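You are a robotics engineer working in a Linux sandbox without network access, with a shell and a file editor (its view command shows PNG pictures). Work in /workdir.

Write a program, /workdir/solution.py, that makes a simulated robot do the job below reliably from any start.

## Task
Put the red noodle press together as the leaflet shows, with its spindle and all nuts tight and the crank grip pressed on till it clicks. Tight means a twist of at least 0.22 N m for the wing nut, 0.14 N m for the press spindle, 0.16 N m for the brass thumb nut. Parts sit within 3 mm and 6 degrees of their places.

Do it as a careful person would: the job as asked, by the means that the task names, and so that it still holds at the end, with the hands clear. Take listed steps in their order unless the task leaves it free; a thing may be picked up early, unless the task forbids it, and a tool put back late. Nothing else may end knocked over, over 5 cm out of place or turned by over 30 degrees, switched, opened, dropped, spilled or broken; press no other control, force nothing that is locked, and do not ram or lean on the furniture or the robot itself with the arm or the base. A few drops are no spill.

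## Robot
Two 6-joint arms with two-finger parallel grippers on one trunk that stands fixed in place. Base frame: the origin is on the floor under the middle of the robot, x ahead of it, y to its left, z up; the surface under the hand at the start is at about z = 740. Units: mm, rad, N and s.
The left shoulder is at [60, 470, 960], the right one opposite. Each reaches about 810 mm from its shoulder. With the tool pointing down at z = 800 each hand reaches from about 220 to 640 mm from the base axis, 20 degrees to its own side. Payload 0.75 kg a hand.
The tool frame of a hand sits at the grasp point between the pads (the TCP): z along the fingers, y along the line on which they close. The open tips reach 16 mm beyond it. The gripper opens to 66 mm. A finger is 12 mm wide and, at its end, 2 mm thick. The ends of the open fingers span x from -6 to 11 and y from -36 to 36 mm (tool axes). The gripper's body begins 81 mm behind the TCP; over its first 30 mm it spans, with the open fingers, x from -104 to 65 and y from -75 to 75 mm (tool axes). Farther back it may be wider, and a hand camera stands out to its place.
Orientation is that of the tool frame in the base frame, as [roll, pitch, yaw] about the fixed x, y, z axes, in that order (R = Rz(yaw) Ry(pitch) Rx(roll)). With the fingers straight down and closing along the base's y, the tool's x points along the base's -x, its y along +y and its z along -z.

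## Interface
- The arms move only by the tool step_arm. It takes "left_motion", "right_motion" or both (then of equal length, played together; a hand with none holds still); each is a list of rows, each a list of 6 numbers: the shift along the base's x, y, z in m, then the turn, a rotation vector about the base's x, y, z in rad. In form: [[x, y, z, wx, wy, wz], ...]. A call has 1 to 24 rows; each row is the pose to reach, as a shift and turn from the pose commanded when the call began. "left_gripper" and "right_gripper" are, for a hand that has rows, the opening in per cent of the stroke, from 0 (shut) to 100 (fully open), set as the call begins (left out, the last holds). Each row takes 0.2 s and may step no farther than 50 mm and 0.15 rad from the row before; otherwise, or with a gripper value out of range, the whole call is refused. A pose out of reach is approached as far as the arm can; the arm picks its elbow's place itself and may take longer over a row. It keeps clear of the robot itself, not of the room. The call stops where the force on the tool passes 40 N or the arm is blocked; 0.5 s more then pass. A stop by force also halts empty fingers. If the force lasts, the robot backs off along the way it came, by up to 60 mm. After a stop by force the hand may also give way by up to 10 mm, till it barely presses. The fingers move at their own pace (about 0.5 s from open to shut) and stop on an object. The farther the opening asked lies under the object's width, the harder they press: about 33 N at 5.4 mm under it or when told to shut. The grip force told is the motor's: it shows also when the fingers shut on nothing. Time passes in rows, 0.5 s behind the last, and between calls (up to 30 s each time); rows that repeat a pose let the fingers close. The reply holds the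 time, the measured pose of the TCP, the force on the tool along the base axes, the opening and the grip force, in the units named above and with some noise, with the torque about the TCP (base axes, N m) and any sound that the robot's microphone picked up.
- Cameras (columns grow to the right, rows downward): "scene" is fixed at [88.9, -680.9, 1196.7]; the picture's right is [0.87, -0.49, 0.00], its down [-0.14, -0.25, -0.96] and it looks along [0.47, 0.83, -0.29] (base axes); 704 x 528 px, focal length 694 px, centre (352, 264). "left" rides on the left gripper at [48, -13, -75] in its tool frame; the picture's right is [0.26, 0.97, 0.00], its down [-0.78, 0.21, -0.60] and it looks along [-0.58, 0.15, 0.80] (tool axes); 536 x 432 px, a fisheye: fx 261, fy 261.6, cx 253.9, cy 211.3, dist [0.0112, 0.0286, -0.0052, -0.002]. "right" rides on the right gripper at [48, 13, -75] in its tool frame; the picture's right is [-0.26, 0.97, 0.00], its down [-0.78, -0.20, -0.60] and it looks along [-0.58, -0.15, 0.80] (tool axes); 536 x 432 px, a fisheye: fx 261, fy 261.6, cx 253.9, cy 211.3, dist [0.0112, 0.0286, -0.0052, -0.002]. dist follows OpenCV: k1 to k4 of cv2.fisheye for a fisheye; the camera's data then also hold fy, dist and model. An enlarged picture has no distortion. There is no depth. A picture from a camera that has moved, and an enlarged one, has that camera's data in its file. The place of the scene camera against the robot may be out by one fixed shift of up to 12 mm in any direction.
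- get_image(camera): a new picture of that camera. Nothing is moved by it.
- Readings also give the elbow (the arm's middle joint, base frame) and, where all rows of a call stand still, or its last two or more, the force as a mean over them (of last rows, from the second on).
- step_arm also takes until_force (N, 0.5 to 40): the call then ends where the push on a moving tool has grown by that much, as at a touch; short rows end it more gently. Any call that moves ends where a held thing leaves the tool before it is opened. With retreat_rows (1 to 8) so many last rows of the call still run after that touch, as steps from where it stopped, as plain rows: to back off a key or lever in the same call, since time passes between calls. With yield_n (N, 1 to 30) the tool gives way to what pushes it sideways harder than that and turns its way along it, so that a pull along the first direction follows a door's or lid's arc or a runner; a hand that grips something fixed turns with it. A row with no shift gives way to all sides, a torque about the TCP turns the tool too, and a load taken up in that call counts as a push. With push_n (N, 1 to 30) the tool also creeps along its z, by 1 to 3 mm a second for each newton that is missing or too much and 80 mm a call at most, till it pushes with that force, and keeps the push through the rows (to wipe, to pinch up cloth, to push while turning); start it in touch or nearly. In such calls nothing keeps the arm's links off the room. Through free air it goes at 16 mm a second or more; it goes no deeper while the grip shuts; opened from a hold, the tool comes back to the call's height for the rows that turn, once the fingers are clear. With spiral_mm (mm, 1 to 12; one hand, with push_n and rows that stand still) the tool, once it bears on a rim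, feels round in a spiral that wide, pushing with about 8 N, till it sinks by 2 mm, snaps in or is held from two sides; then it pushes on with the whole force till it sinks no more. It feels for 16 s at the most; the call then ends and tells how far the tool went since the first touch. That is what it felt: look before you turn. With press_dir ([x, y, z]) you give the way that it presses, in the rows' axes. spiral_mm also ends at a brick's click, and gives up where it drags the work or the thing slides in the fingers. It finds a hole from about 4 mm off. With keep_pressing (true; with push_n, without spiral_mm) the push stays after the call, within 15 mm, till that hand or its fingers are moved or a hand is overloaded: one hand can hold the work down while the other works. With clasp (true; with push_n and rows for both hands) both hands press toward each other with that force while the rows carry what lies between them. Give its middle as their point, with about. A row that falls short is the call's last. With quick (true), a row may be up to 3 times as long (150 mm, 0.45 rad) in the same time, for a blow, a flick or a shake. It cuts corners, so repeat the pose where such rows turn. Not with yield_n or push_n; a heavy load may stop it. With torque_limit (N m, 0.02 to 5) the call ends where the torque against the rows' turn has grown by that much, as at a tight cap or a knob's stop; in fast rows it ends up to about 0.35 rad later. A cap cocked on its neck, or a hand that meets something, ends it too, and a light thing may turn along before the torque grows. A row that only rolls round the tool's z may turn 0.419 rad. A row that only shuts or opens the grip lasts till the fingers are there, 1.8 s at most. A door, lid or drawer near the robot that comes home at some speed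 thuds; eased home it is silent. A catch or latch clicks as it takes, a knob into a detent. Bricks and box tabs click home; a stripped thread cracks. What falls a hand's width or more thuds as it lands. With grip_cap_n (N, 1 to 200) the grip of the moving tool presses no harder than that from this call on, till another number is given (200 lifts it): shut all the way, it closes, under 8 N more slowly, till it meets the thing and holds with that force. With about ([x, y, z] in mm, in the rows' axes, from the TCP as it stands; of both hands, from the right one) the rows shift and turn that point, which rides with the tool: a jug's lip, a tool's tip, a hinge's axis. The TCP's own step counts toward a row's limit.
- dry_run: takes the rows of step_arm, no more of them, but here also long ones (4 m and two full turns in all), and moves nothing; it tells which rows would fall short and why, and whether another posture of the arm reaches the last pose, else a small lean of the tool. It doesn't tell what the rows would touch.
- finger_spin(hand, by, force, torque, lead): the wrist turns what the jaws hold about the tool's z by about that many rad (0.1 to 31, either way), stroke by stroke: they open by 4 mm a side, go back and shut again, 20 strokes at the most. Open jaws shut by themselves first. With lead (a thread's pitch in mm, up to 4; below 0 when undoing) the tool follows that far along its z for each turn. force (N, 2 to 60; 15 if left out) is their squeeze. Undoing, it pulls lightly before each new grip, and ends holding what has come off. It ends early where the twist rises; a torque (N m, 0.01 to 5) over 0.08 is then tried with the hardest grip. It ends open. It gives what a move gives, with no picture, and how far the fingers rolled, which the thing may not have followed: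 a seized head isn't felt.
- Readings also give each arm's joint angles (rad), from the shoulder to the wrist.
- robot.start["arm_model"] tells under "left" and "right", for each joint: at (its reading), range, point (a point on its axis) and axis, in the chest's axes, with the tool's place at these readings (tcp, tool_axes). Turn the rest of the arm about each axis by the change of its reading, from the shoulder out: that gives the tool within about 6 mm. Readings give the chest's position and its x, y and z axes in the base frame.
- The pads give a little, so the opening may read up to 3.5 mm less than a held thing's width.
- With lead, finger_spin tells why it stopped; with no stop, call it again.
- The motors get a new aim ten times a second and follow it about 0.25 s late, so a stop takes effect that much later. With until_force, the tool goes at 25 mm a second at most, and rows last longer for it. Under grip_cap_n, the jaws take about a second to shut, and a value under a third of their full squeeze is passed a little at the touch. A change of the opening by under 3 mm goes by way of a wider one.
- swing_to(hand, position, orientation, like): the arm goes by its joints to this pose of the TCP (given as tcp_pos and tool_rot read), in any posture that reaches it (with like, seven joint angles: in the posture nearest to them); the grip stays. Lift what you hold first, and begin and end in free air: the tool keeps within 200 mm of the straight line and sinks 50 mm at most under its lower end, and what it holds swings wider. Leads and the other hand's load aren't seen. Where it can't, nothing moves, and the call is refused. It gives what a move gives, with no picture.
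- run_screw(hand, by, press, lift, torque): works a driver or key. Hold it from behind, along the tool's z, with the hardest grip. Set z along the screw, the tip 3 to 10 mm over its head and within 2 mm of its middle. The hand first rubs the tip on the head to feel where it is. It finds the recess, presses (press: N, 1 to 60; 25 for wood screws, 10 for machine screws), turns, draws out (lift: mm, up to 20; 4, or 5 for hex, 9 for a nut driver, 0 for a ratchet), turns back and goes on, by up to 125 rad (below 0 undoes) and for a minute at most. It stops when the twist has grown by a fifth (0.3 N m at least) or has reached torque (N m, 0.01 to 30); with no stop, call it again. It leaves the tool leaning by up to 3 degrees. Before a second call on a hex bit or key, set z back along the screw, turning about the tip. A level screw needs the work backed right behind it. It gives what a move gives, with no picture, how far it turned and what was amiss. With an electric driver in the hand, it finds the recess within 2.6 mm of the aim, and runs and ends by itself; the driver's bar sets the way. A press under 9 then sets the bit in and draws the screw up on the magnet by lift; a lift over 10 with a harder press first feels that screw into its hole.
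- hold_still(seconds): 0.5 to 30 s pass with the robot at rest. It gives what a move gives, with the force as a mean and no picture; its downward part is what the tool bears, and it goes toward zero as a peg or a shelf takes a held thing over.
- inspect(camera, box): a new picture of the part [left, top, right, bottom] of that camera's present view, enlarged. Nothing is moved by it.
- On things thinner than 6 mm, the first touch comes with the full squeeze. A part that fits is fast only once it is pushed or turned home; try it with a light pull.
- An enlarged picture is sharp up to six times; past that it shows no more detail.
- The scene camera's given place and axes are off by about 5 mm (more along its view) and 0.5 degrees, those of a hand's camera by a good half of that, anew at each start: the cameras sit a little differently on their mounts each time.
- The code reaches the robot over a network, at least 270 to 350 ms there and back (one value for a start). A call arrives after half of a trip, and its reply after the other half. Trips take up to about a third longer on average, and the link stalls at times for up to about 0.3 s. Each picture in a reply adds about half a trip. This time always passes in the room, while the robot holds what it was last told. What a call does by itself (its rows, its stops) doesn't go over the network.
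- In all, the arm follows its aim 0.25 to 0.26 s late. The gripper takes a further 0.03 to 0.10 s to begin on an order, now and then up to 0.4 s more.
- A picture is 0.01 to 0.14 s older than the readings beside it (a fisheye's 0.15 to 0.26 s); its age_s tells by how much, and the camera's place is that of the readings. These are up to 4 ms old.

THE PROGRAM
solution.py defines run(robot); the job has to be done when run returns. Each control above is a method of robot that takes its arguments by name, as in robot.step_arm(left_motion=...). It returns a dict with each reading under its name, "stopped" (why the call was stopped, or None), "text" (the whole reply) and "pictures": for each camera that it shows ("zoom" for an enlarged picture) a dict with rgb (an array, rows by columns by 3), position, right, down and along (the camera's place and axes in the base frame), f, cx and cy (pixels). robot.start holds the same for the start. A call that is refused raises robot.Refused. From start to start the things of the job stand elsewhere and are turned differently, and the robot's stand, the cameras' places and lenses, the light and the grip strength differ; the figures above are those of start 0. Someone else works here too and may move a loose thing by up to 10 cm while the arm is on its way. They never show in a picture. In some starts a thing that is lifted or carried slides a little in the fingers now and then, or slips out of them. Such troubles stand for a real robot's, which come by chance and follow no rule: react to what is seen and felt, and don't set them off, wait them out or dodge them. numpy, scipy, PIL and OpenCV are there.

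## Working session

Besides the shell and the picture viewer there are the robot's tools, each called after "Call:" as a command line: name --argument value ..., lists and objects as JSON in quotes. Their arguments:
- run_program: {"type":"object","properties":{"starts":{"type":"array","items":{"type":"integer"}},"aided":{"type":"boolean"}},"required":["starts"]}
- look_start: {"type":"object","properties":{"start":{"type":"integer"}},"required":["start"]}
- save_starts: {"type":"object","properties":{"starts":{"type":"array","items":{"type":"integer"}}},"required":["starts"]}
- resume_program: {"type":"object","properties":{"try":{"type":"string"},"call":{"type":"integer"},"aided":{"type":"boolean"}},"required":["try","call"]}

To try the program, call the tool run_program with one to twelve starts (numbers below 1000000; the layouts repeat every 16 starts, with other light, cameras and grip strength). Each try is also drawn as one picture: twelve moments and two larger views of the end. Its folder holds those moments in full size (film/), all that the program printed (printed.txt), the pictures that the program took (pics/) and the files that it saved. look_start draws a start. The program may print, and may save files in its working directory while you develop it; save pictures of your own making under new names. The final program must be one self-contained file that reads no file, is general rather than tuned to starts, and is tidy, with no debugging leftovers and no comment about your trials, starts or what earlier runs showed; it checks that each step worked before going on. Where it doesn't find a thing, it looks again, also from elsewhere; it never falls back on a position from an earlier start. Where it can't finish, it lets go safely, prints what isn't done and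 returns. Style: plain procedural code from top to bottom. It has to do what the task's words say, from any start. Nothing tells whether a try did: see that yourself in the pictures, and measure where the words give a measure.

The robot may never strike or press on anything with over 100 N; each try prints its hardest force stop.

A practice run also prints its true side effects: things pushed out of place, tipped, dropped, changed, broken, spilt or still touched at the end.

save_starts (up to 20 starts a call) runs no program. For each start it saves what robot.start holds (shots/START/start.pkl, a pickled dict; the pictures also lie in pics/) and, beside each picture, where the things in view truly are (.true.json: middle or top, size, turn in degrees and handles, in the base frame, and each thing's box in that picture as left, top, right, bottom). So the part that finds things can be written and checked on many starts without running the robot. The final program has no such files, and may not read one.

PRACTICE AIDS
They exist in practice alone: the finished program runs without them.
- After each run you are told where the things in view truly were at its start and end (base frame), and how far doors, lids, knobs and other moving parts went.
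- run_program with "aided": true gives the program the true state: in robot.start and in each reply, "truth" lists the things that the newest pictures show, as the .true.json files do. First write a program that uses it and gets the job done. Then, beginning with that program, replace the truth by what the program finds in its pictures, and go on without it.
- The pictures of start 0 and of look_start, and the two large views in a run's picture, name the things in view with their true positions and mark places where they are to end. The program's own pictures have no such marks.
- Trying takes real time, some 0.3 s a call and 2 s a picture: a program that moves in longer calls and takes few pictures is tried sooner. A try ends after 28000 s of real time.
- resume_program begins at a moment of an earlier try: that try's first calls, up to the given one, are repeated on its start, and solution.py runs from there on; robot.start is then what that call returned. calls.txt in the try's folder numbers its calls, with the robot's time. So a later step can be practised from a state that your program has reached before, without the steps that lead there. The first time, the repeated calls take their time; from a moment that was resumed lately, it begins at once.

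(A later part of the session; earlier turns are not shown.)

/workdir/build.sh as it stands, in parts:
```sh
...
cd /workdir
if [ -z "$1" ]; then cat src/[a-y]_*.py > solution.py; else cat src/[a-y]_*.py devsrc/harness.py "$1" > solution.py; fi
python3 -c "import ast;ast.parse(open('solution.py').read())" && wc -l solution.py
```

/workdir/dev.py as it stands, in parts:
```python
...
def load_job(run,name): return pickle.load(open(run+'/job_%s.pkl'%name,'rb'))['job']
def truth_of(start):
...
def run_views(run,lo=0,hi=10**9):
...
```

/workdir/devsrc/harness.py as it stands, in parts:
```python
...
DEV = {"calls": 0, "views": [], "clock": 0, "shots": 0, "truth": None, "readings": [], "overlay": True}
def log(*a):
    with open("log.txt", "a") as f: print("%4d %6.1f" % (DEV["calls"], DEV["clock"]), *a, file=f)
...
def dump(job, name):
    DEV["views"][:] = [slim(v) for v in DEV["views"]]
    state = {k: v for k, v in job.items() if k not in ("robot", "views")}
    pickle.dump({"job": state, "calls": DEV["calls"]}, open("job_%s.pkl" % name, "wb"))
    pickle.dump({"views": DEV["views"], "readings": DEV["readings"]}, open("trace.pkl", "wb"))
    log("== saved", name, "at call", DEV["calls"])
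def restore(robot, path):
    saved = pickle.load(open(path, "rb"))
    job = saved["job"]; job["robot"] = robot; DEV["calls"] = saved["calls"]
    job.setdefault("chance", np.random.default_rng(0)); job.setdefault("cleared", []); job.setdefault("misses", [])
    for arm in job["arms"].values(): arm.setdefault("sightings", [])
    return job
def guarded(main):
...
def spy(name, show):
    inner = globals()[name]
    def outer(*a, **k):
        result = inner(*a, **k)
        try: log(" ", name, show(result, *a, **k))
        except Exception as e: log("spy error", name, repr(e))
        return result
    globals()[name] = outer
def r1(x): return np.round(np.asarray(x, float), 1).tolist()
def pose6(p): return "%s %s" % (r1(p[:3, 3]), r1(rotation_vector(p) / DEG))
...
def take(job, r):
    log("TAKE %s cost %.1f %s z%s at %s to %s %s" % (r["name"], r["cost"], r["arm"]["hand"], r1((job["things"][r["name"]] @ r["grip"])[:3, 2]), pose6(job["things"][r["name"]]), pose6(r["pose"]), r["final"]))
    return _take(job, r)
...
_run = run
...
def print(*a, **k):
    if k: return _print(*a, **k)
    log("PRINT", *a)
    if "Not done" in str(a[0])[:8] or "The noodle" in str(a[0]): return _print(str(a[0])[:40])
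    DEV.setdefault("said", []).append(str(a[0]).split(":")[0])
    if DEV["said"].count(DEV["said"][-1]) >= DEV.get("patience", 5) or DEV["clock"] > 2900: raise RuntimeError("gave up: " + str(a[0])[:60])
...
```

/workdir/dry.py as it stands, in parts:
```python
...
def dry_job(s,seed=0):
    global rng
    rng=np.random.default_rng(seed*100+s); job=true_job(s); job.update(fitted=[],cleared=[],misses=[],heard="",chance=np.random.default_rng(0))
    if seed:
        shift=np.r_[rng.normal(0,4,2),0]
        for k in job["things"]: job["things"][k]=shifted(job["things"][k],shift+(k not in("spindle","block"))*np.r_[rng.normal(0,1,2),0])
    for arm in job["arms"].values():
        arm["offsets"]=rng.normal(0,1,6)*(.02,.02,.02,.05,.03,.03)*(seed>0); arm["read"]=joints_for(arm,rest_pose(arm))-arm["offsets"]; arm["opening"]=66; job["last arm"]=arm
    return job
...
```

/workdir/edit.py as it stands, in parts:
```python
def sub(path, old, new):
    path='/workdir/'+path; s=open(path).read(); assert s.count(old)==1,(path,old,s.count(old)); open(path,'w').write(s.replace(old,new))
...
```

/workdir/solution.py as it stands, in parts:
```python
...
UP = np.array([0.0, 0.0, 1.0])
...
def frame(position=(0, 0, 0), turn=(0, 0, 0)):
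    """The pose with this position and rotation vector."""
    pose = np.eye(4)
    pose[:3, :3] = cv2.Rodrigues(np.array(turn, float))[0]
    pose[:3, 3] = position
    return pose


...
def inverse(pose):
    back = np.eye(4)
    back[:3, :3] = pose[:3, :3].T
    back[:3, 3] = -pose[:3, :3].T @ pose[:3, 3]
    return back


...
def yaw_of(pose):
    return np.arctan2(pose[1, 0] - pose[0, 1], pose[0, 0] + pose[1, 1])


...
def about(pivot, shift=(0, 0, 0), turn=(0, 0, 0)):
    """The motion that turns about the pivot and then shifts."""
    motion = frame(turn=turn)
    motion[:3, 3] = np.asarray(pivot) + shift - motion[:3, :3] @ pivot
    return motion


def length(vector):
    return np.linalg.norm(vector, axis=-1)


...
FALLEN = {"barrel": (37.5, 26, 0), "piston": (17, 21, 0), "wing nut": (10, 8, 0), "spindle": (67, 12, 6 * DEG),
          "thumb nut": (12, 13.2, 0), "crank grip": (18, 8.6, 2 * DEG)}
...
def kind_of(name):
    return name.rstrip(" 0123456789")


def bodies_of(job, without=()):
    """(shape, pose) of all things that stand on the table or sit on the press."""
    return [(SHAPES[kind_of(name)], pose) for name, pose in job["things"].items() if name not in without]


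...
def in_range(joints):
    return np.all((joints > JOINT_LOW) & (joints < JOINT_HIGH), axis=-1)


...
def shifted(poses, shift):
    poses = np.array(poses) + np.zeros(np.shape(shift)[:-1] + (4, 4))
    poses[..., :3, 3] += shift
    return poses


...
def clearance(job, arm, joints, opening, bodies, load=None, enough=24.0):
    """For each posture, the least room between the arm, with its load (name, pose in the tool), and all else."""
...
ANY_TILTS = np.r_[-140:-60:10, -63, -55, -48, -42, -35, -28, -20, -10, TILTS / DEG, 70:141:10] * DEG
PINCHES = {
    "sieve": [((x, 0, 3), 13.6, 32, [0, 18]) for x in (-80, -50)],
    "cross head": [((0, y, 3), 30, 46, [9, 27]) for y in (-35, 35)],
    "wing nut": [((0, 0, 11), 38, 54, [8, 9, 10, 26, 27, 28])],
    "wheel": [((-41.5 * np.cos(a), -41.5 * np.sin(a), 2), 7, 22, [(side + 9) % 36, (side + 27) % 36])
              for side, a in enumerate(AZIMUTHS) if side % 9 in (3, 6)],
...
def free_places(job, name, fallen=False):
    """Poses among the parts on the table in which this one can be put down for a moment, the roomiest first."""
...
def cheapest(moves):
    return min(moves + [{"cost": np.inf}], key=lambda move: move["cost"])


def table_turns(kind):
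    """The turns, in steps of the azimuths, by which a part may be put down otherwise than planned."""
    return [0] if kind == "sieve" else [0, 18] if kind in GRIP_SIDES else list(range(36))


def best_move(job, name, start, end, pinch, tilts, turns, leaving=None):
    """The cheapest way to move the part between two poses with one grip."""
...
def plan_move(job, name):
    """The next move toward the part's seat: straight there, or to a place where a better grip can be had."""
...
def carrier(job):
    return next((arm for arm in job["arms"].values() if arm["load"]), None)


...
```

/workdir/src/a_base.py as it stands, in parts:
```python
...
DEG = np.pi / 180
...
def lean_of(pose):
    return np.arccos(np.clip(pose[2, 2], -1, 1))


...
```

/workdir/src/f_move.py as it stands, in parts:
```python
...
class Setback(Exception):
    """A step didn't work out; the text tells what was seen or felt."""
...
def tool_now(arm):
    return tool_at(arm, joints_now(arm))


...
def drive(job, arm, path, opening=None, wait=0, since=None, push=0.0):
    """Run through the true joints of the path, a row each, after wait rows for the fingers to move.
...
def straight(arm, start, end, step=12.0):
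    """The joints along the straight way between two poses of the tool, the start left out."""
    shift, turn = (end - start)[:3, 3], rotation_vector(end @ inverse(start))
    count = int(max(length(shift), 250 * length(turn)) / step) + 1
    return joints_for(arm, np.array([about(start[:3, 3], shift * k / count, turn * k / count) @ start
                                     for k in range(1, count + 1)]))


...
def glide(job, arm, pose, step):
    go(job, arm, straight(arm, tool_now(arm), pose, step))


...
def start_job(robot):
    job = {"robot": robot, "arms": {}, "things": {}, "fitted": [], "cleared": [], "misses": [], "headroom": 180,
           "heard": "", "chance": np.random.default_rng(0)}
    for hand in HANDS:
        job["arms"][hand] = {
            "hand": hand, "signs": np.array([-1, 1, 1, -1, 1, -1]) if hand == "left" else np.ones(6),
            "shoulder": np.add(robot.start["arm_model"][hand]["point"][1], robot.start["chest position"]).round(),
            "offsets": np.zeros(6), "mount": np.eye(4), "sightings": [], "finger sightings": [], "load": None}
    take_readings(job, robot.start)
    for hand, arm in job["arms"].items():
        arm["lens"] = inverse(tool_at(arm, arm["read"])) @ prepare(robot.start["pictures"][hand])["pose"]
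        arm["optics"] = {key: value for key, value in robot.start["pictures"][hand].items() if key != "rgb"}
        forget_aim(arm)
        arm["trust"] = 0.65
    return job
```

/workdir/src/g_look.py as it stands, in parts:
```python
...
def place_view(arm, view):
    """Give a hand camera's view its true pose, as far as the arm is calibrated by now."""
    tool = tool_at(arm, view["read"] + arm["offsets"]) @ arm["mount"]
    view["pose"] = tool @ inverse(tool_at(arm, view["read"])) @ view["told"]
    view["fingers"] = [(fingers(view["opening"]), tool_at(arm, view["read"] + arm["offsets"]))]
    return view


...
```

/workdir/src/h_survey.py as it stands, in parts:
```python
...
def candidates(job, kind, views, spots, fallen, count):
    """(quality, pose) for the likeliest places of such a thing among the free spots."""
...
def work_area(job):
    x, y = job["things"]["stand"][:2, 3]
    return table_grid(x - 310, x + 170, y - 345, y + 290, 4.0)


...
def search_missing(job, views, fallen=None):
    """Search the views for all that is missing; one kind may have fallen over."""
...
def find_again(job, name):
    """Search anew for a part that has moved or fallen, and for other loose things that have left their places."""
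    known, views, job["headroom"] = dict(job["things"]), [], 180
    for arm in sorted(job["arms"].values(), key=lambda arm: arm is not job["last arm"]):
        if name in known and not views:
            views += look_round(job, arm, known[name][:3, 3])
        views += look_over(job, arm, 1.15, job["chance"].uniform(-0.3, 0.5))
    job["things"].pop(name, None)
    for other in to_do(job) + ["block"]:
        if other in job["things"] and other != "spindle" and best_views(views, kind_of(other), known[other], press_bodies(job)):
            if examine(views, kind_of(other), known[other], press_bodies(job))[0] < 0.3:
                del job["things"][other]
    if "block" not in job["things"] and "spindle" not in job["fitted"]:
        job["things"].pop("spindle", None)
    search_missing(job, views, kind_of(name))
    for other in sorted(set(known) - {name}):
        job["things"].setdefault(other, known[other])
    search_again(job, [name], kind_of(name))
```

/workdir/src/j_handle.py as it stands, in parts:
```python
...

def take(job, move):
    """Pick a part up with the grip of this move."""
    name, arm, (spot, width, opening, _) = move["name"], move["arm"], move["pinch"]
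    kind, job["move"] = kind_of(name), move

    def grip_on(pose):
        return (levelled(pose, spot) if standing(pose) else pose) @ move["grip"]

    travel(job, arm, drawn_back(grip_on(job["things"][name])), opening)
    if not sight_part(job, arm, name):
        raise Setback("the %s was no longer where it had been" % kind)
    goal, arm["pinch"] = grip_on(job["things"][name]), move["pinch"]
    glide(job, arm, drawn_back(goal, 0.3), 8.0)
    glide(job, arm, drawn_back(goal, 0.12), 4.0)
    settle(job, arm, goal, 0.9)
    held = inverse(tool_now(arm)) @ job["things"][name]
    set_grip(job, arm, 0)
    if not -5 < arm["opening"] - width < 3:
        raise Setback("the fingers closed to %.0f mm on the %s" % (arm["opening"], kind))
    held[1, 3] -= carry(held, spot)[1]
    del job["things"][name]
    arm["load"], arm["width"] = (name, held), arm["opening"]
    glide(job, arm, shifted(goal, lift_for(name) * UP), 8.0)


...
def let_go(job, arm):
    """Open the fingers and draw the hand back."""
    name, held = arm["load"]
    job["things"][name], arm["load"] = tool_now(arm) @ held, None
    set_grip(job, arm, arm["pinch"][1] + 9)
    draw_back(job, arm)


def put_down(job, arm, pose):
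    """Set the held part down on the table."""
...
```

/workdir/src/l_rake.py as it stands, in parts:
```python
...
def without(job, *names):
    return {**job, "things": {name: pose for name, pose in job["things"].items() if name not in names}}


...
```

```bash
cd /workdir; cat > /tmp/a.py <<'E'
exec(open('/workdir/dev.py').read())
for s,kinds,lo,hi,pk in ((91,['die'],61,81,'sieve'),(91,['die','barrel','thumb nut'],1,46,'survey'),(87,['die','barrel','thumb nut'],1,46,'survey')):
    run='/workdir/runs/027_start%d'%s; job=load_job(run,pk); V=list(run_views(run,lo,hi).values()); V=[place_view(job['arms'][v['hand']],v) for v in V]
    for kind in kinds:
        j=without(job,kind); t=time.time()
        R=sorted(candidates(j,kind,V,work_area(j),True,7),key=lambda r:-r[0])[:3]
        print(s,pk,kind,[(round(q,2),p[:2,3].round().tolist(),round(lean_of(p)/DEG)) for q,p in R],'%.0fs'%(time.time()-t),flush=True)
E
python3 - < /tmp/a.py
```

```text
91 sieve die [(np.float64(0.63), [420.0, 61.0], 180), (np.float64(0.59), [422.0, 61.0], 0), (np.float64(0.08), [641.0, 327.0], 0)] 3s
91 survey die [(np.float64(0.61), [288.0, 147.0], 0), (np.float64(0.54), [288.0, 146.0], 180), (np.float64(-0.07), [641.0, -130.0], 180)] 3s
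91 survey barrel [(np.float64(0.56), [616.0, 276.0], 0), (np.float64(0.53), [239.0, 323.0], 90), (np.float64(0.52), [616.0, 276.0], 180)] 20s
91 survey thumb nut [(np.float64(0.69), [625.0, 8.0], 0), (np.float64(0.52), [627.0, 5.0], 180), (np.float64(0.47), [615.0, 11.0], 90)] 20s
87 survey die [(np.float64(0.59), [414.0, -34.0], 0), (np.float64(0.5), [412.0, -35.0], 180), (np.float64(-0.04), [637.0, 21.0], 180)] 4s
87 survey barrel [(np.float64(0.59), [590.0, 225.0], 0), (np.float64(0.56), [590.0, 225.0], 180), (np.float64(0.47), [257.0, 70.0], 90)] 23s
87 survey thumb nut [(np.float64(0.71), [613.0, 65.0], 0), (np.float64(0.59), [616.0, 65.0], 180), (np.float64(0.46), [602.0, 60.0], 90)] 26s
```

```bash
cd /workdir; cat > /tmp/e.py <<'E'
from edit import *
sub('src/h_survey.py','''    search_missing(job, views, kind_of(name))
''','''    search_missing(job, views, kind_of(name) if name in job["touched"] else None)
''')
sub('src/j_handle.py','''    goal, arm["pinch"] = grip_on(job["things"][name]), move["pinch"]
''','''    goal, arm["pinch"] = grip_on(job["things"][name]), move["pinch"]
    job["touched"].add(name)
''')
sub('src/l_rake.py','''    take(job, move)
    for _ in range(10):''','''    take(job, move)
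    job["touched"].add(name)
    for _ in range(10):''')
sub('src/f_move.py','''"misses": [], "headroom": 180,
           "heard": "",''','''"misses": [], "touched": set(),
           "headroom": 180, "heard": "",''')
sub('dry.py','misses=[],','misses=[],touched=set(),')
sub('devsrc/harness.py','job.setdefault("misses", [])','job.setdefault("misses", []); job.setdefault("touched", set())')
E
python3 - < /tmp/e.py; cat > /tmp/a.py <<'E'
exec(open('/workdir/dev.py').read())
print("LAYOUTS =",[[round(v) for k in ('wheel','die') for v in truth_of(s)[k][0]['centre'][:2]] for s in range(16)])
E
python3 - < /tmp/a.py > devsrc/slip.py; cat >> devsrc/slip.py <<'E'
import sys
TARGETS = {0: "barrel", 1: "invert", 2: "spindle", 3: "barrel", 4: "invert", 5: "barrel", 6: "ring+nudge", 7: "sieve", 8: "barrel",
           9: "barrel", 10: "barrel", 11: "die", 12: "spindle", 13: "die+nudge", 14: "piston", 15: "barrel"}
DEV["patience"] = 8
_survey = survey
def survey(job):
    _survey(job)
    log({k: r1(np.r_[p[:2, 3], yaw_of(p) / DEG]) for k, p in job["things"].items()})
    here = np.r_[job["things"]["wheel"][:2, 3], job["things"]["die"][:2, 3]]
    DEV["target"] = TARGETS[int(length(np.array(LAYOUTS) - here).argmin())].split("+")
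    log("TARGET", DEV["target"])
    dump(job, "survey")
_go = go
def go(job, arm, path, *a, **k):
    if arm["load"] and arm["load"][0] in DEV.get("target", []) and sys._getframe(1).f_code.co_name == "travel":
        DEV["target"].remove(arm["load"][0])
        _go(job, arm, path[:int(job["chance"].integers(3, 8))])
        tool = tool_now(arm)
        for angle in (30, -30) if arm["load"][0] in ("barrel", "piston") else ():
            p = straight(arm, tool, about(tool[:3, 3], turn=tool[:3, 1] * angle * DEG) @ tool, 12.0)
            if in_range(p).all() and clearance(job, arm, p, 66, bodies_of(job), arm["load"]).min() > 5:
                _go(job, arm, p); break
        log("FORCED DROP", arm["load"][0], pose6(tool_now(arm) @ arm["load"][1]))
        drive(job, arm, [], 66, wait=3); drive(job, arm, [], 0, wait=3)
        raise Setback("forced slip")
    return _go(job, arm, path, *a, **k)
_add_part2 = add_part
def add_part(job, name):
    if name == "die" and "invert" in DEV["target"]:
        DEV["target"].remove("invert")
        keep = FALLEN["die"]; FALLEN["die"] = (13, 33, -23 * DEG); ends = free_places(job, "die", True)[:45]; FALLEN["die"] = keep
        move = cheapest([best_move(job, "die", job["things"]["die"], end, PINCHES["die"][0], ANY_TILTS, table_turns("die")) for end in ends])
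        if np.isfinite(move["cost"]):
            take(job, move); put_down(job, carrier(job), move["pose"]); log("FORCED INVERSION")
            raise Setback("forced inversion")
    _add_part2(job, name)
    if name == "barrel" and "nudge" in DEV["target"]:
        DEV["target"].remove("nudge")
        home = job["things"]["sieve"]; job["fitted"].remove("sieve")
        move = plan_move(job, "sieve"); take(job, move); arm = carrier(job)
        goal = home @ frame((-12, 0, 0), (0, 0, 0.15)) @ inverse(arm["load"][1])
        glide(job, arm, shifted(goal, 10 * UP), 5.0); glide(job, arm, shifted(goal, -1 * UP), 4.0)
        try: let_go(job, arm)
        except Setback: pass
        job["things"]["sieve"] = home; job["fitted"].append("sieve"); log("FORCED NUDGE")
spy("look_closer", lambda r, job, kind, q, pose, fallen: "%s %.2f>%.2f %s lean %.0f" % (kind, q, r[0], r1(r[1][:3, 3]), lean_of(r[1]) / DEG))
spy("sight_shank", lambda r, *a: "yaw %.0f" % (yaw_of(r) / DEG))
def main(robot):
    t = time.process_time(); _run(robot); log("END cpu", time.process_time() - t)
run = guarded(main)
E
tail -12 devsrc/slip.py | sed -n 8,9p > /dev/null; cat >> devsrc/full.py <<'E'
spy("look_closer", lambda r, job, kind, q, pose, fallen: "%s %.2f>%.2f %s lean %.0f" % (kind, q, r[0], r1(r[1][:3, 3]), lean_of(r[1]) / DEG))
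spy("sight_shank", lambda r, *a: "yaw %.0f" % (yaw_of(r) / DEG))
E
./build.sh devsrc/slip.py; python3 -m pyflakes solution.py 2>&1 | grep -v redefin | head; python3 -c "
import importlib.util as u; s=u.spec_from_file_location('s','solution.py'); m=u.module_from_spec(s); s.loader.exec_module(m); print('ok')"; grep -n "glide(" src/*.py | grep -v "0)\|def "
```

```text
2424 solution.py
python3.13: No module named pyflakes
ok
```

```bash
cd /workdir; cat > lint.py <<'E'
import dis,builtins,importlib.util as u,types,ast,sys
s=u.spec_from_file_location('s','/workdir/solution.py'); m=u.module_from_spec(s); s.loader.exec_module(m)
src=open('/workdir/solution.py').read(); used=set()
def walk(c):
    for i in dis.get_instructions(c):
        if i.opname in('LOAD_GLOBAL','LOAD_NAME'):
            used.add(i.argval)
            if i.opname=='LOAD_GLOBAL' and not hasattr(m,i.argval) and not hasattr(builtins,i.argval): print('undefined',i.argval,c.co_name)
    for k in c.co_consts:
        if isinstance(k,types.CodeType): walk(k)
walk(compile(src,'s','exec'))
print('unused',[n for n in vars(m) if n not in used and not n.startswith('__')])
tree=ast.parse(src); sig={}
for f in tree.body:
    if isinstance(f,ast.FunctionDef) and f.name not in sig: sig[f.name]=(len(f.args.args)-len(f.args.defaults),len(f.args.args),f.args.vararg)
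for c in ast.walk(tree):
    if isinstance(c,ast.Call) and isinstance(c.func,ast.Name) and c.func.id in sig and not any(isinstance(a,ast.Starred) for a in c.args):
        lo,hi,va=sig[c.func.id]; n=len(c.args)+len(c.keywords)
        if n<lo or (n>hi and not va): print('args',c.func.id,c.lineno)
print('longest line',max(map(len,src.split('\n'))))
E
python3 - < lint.py
```

```text
unused ['restore', 'show_truth', 'go_on']
longest line 366
```

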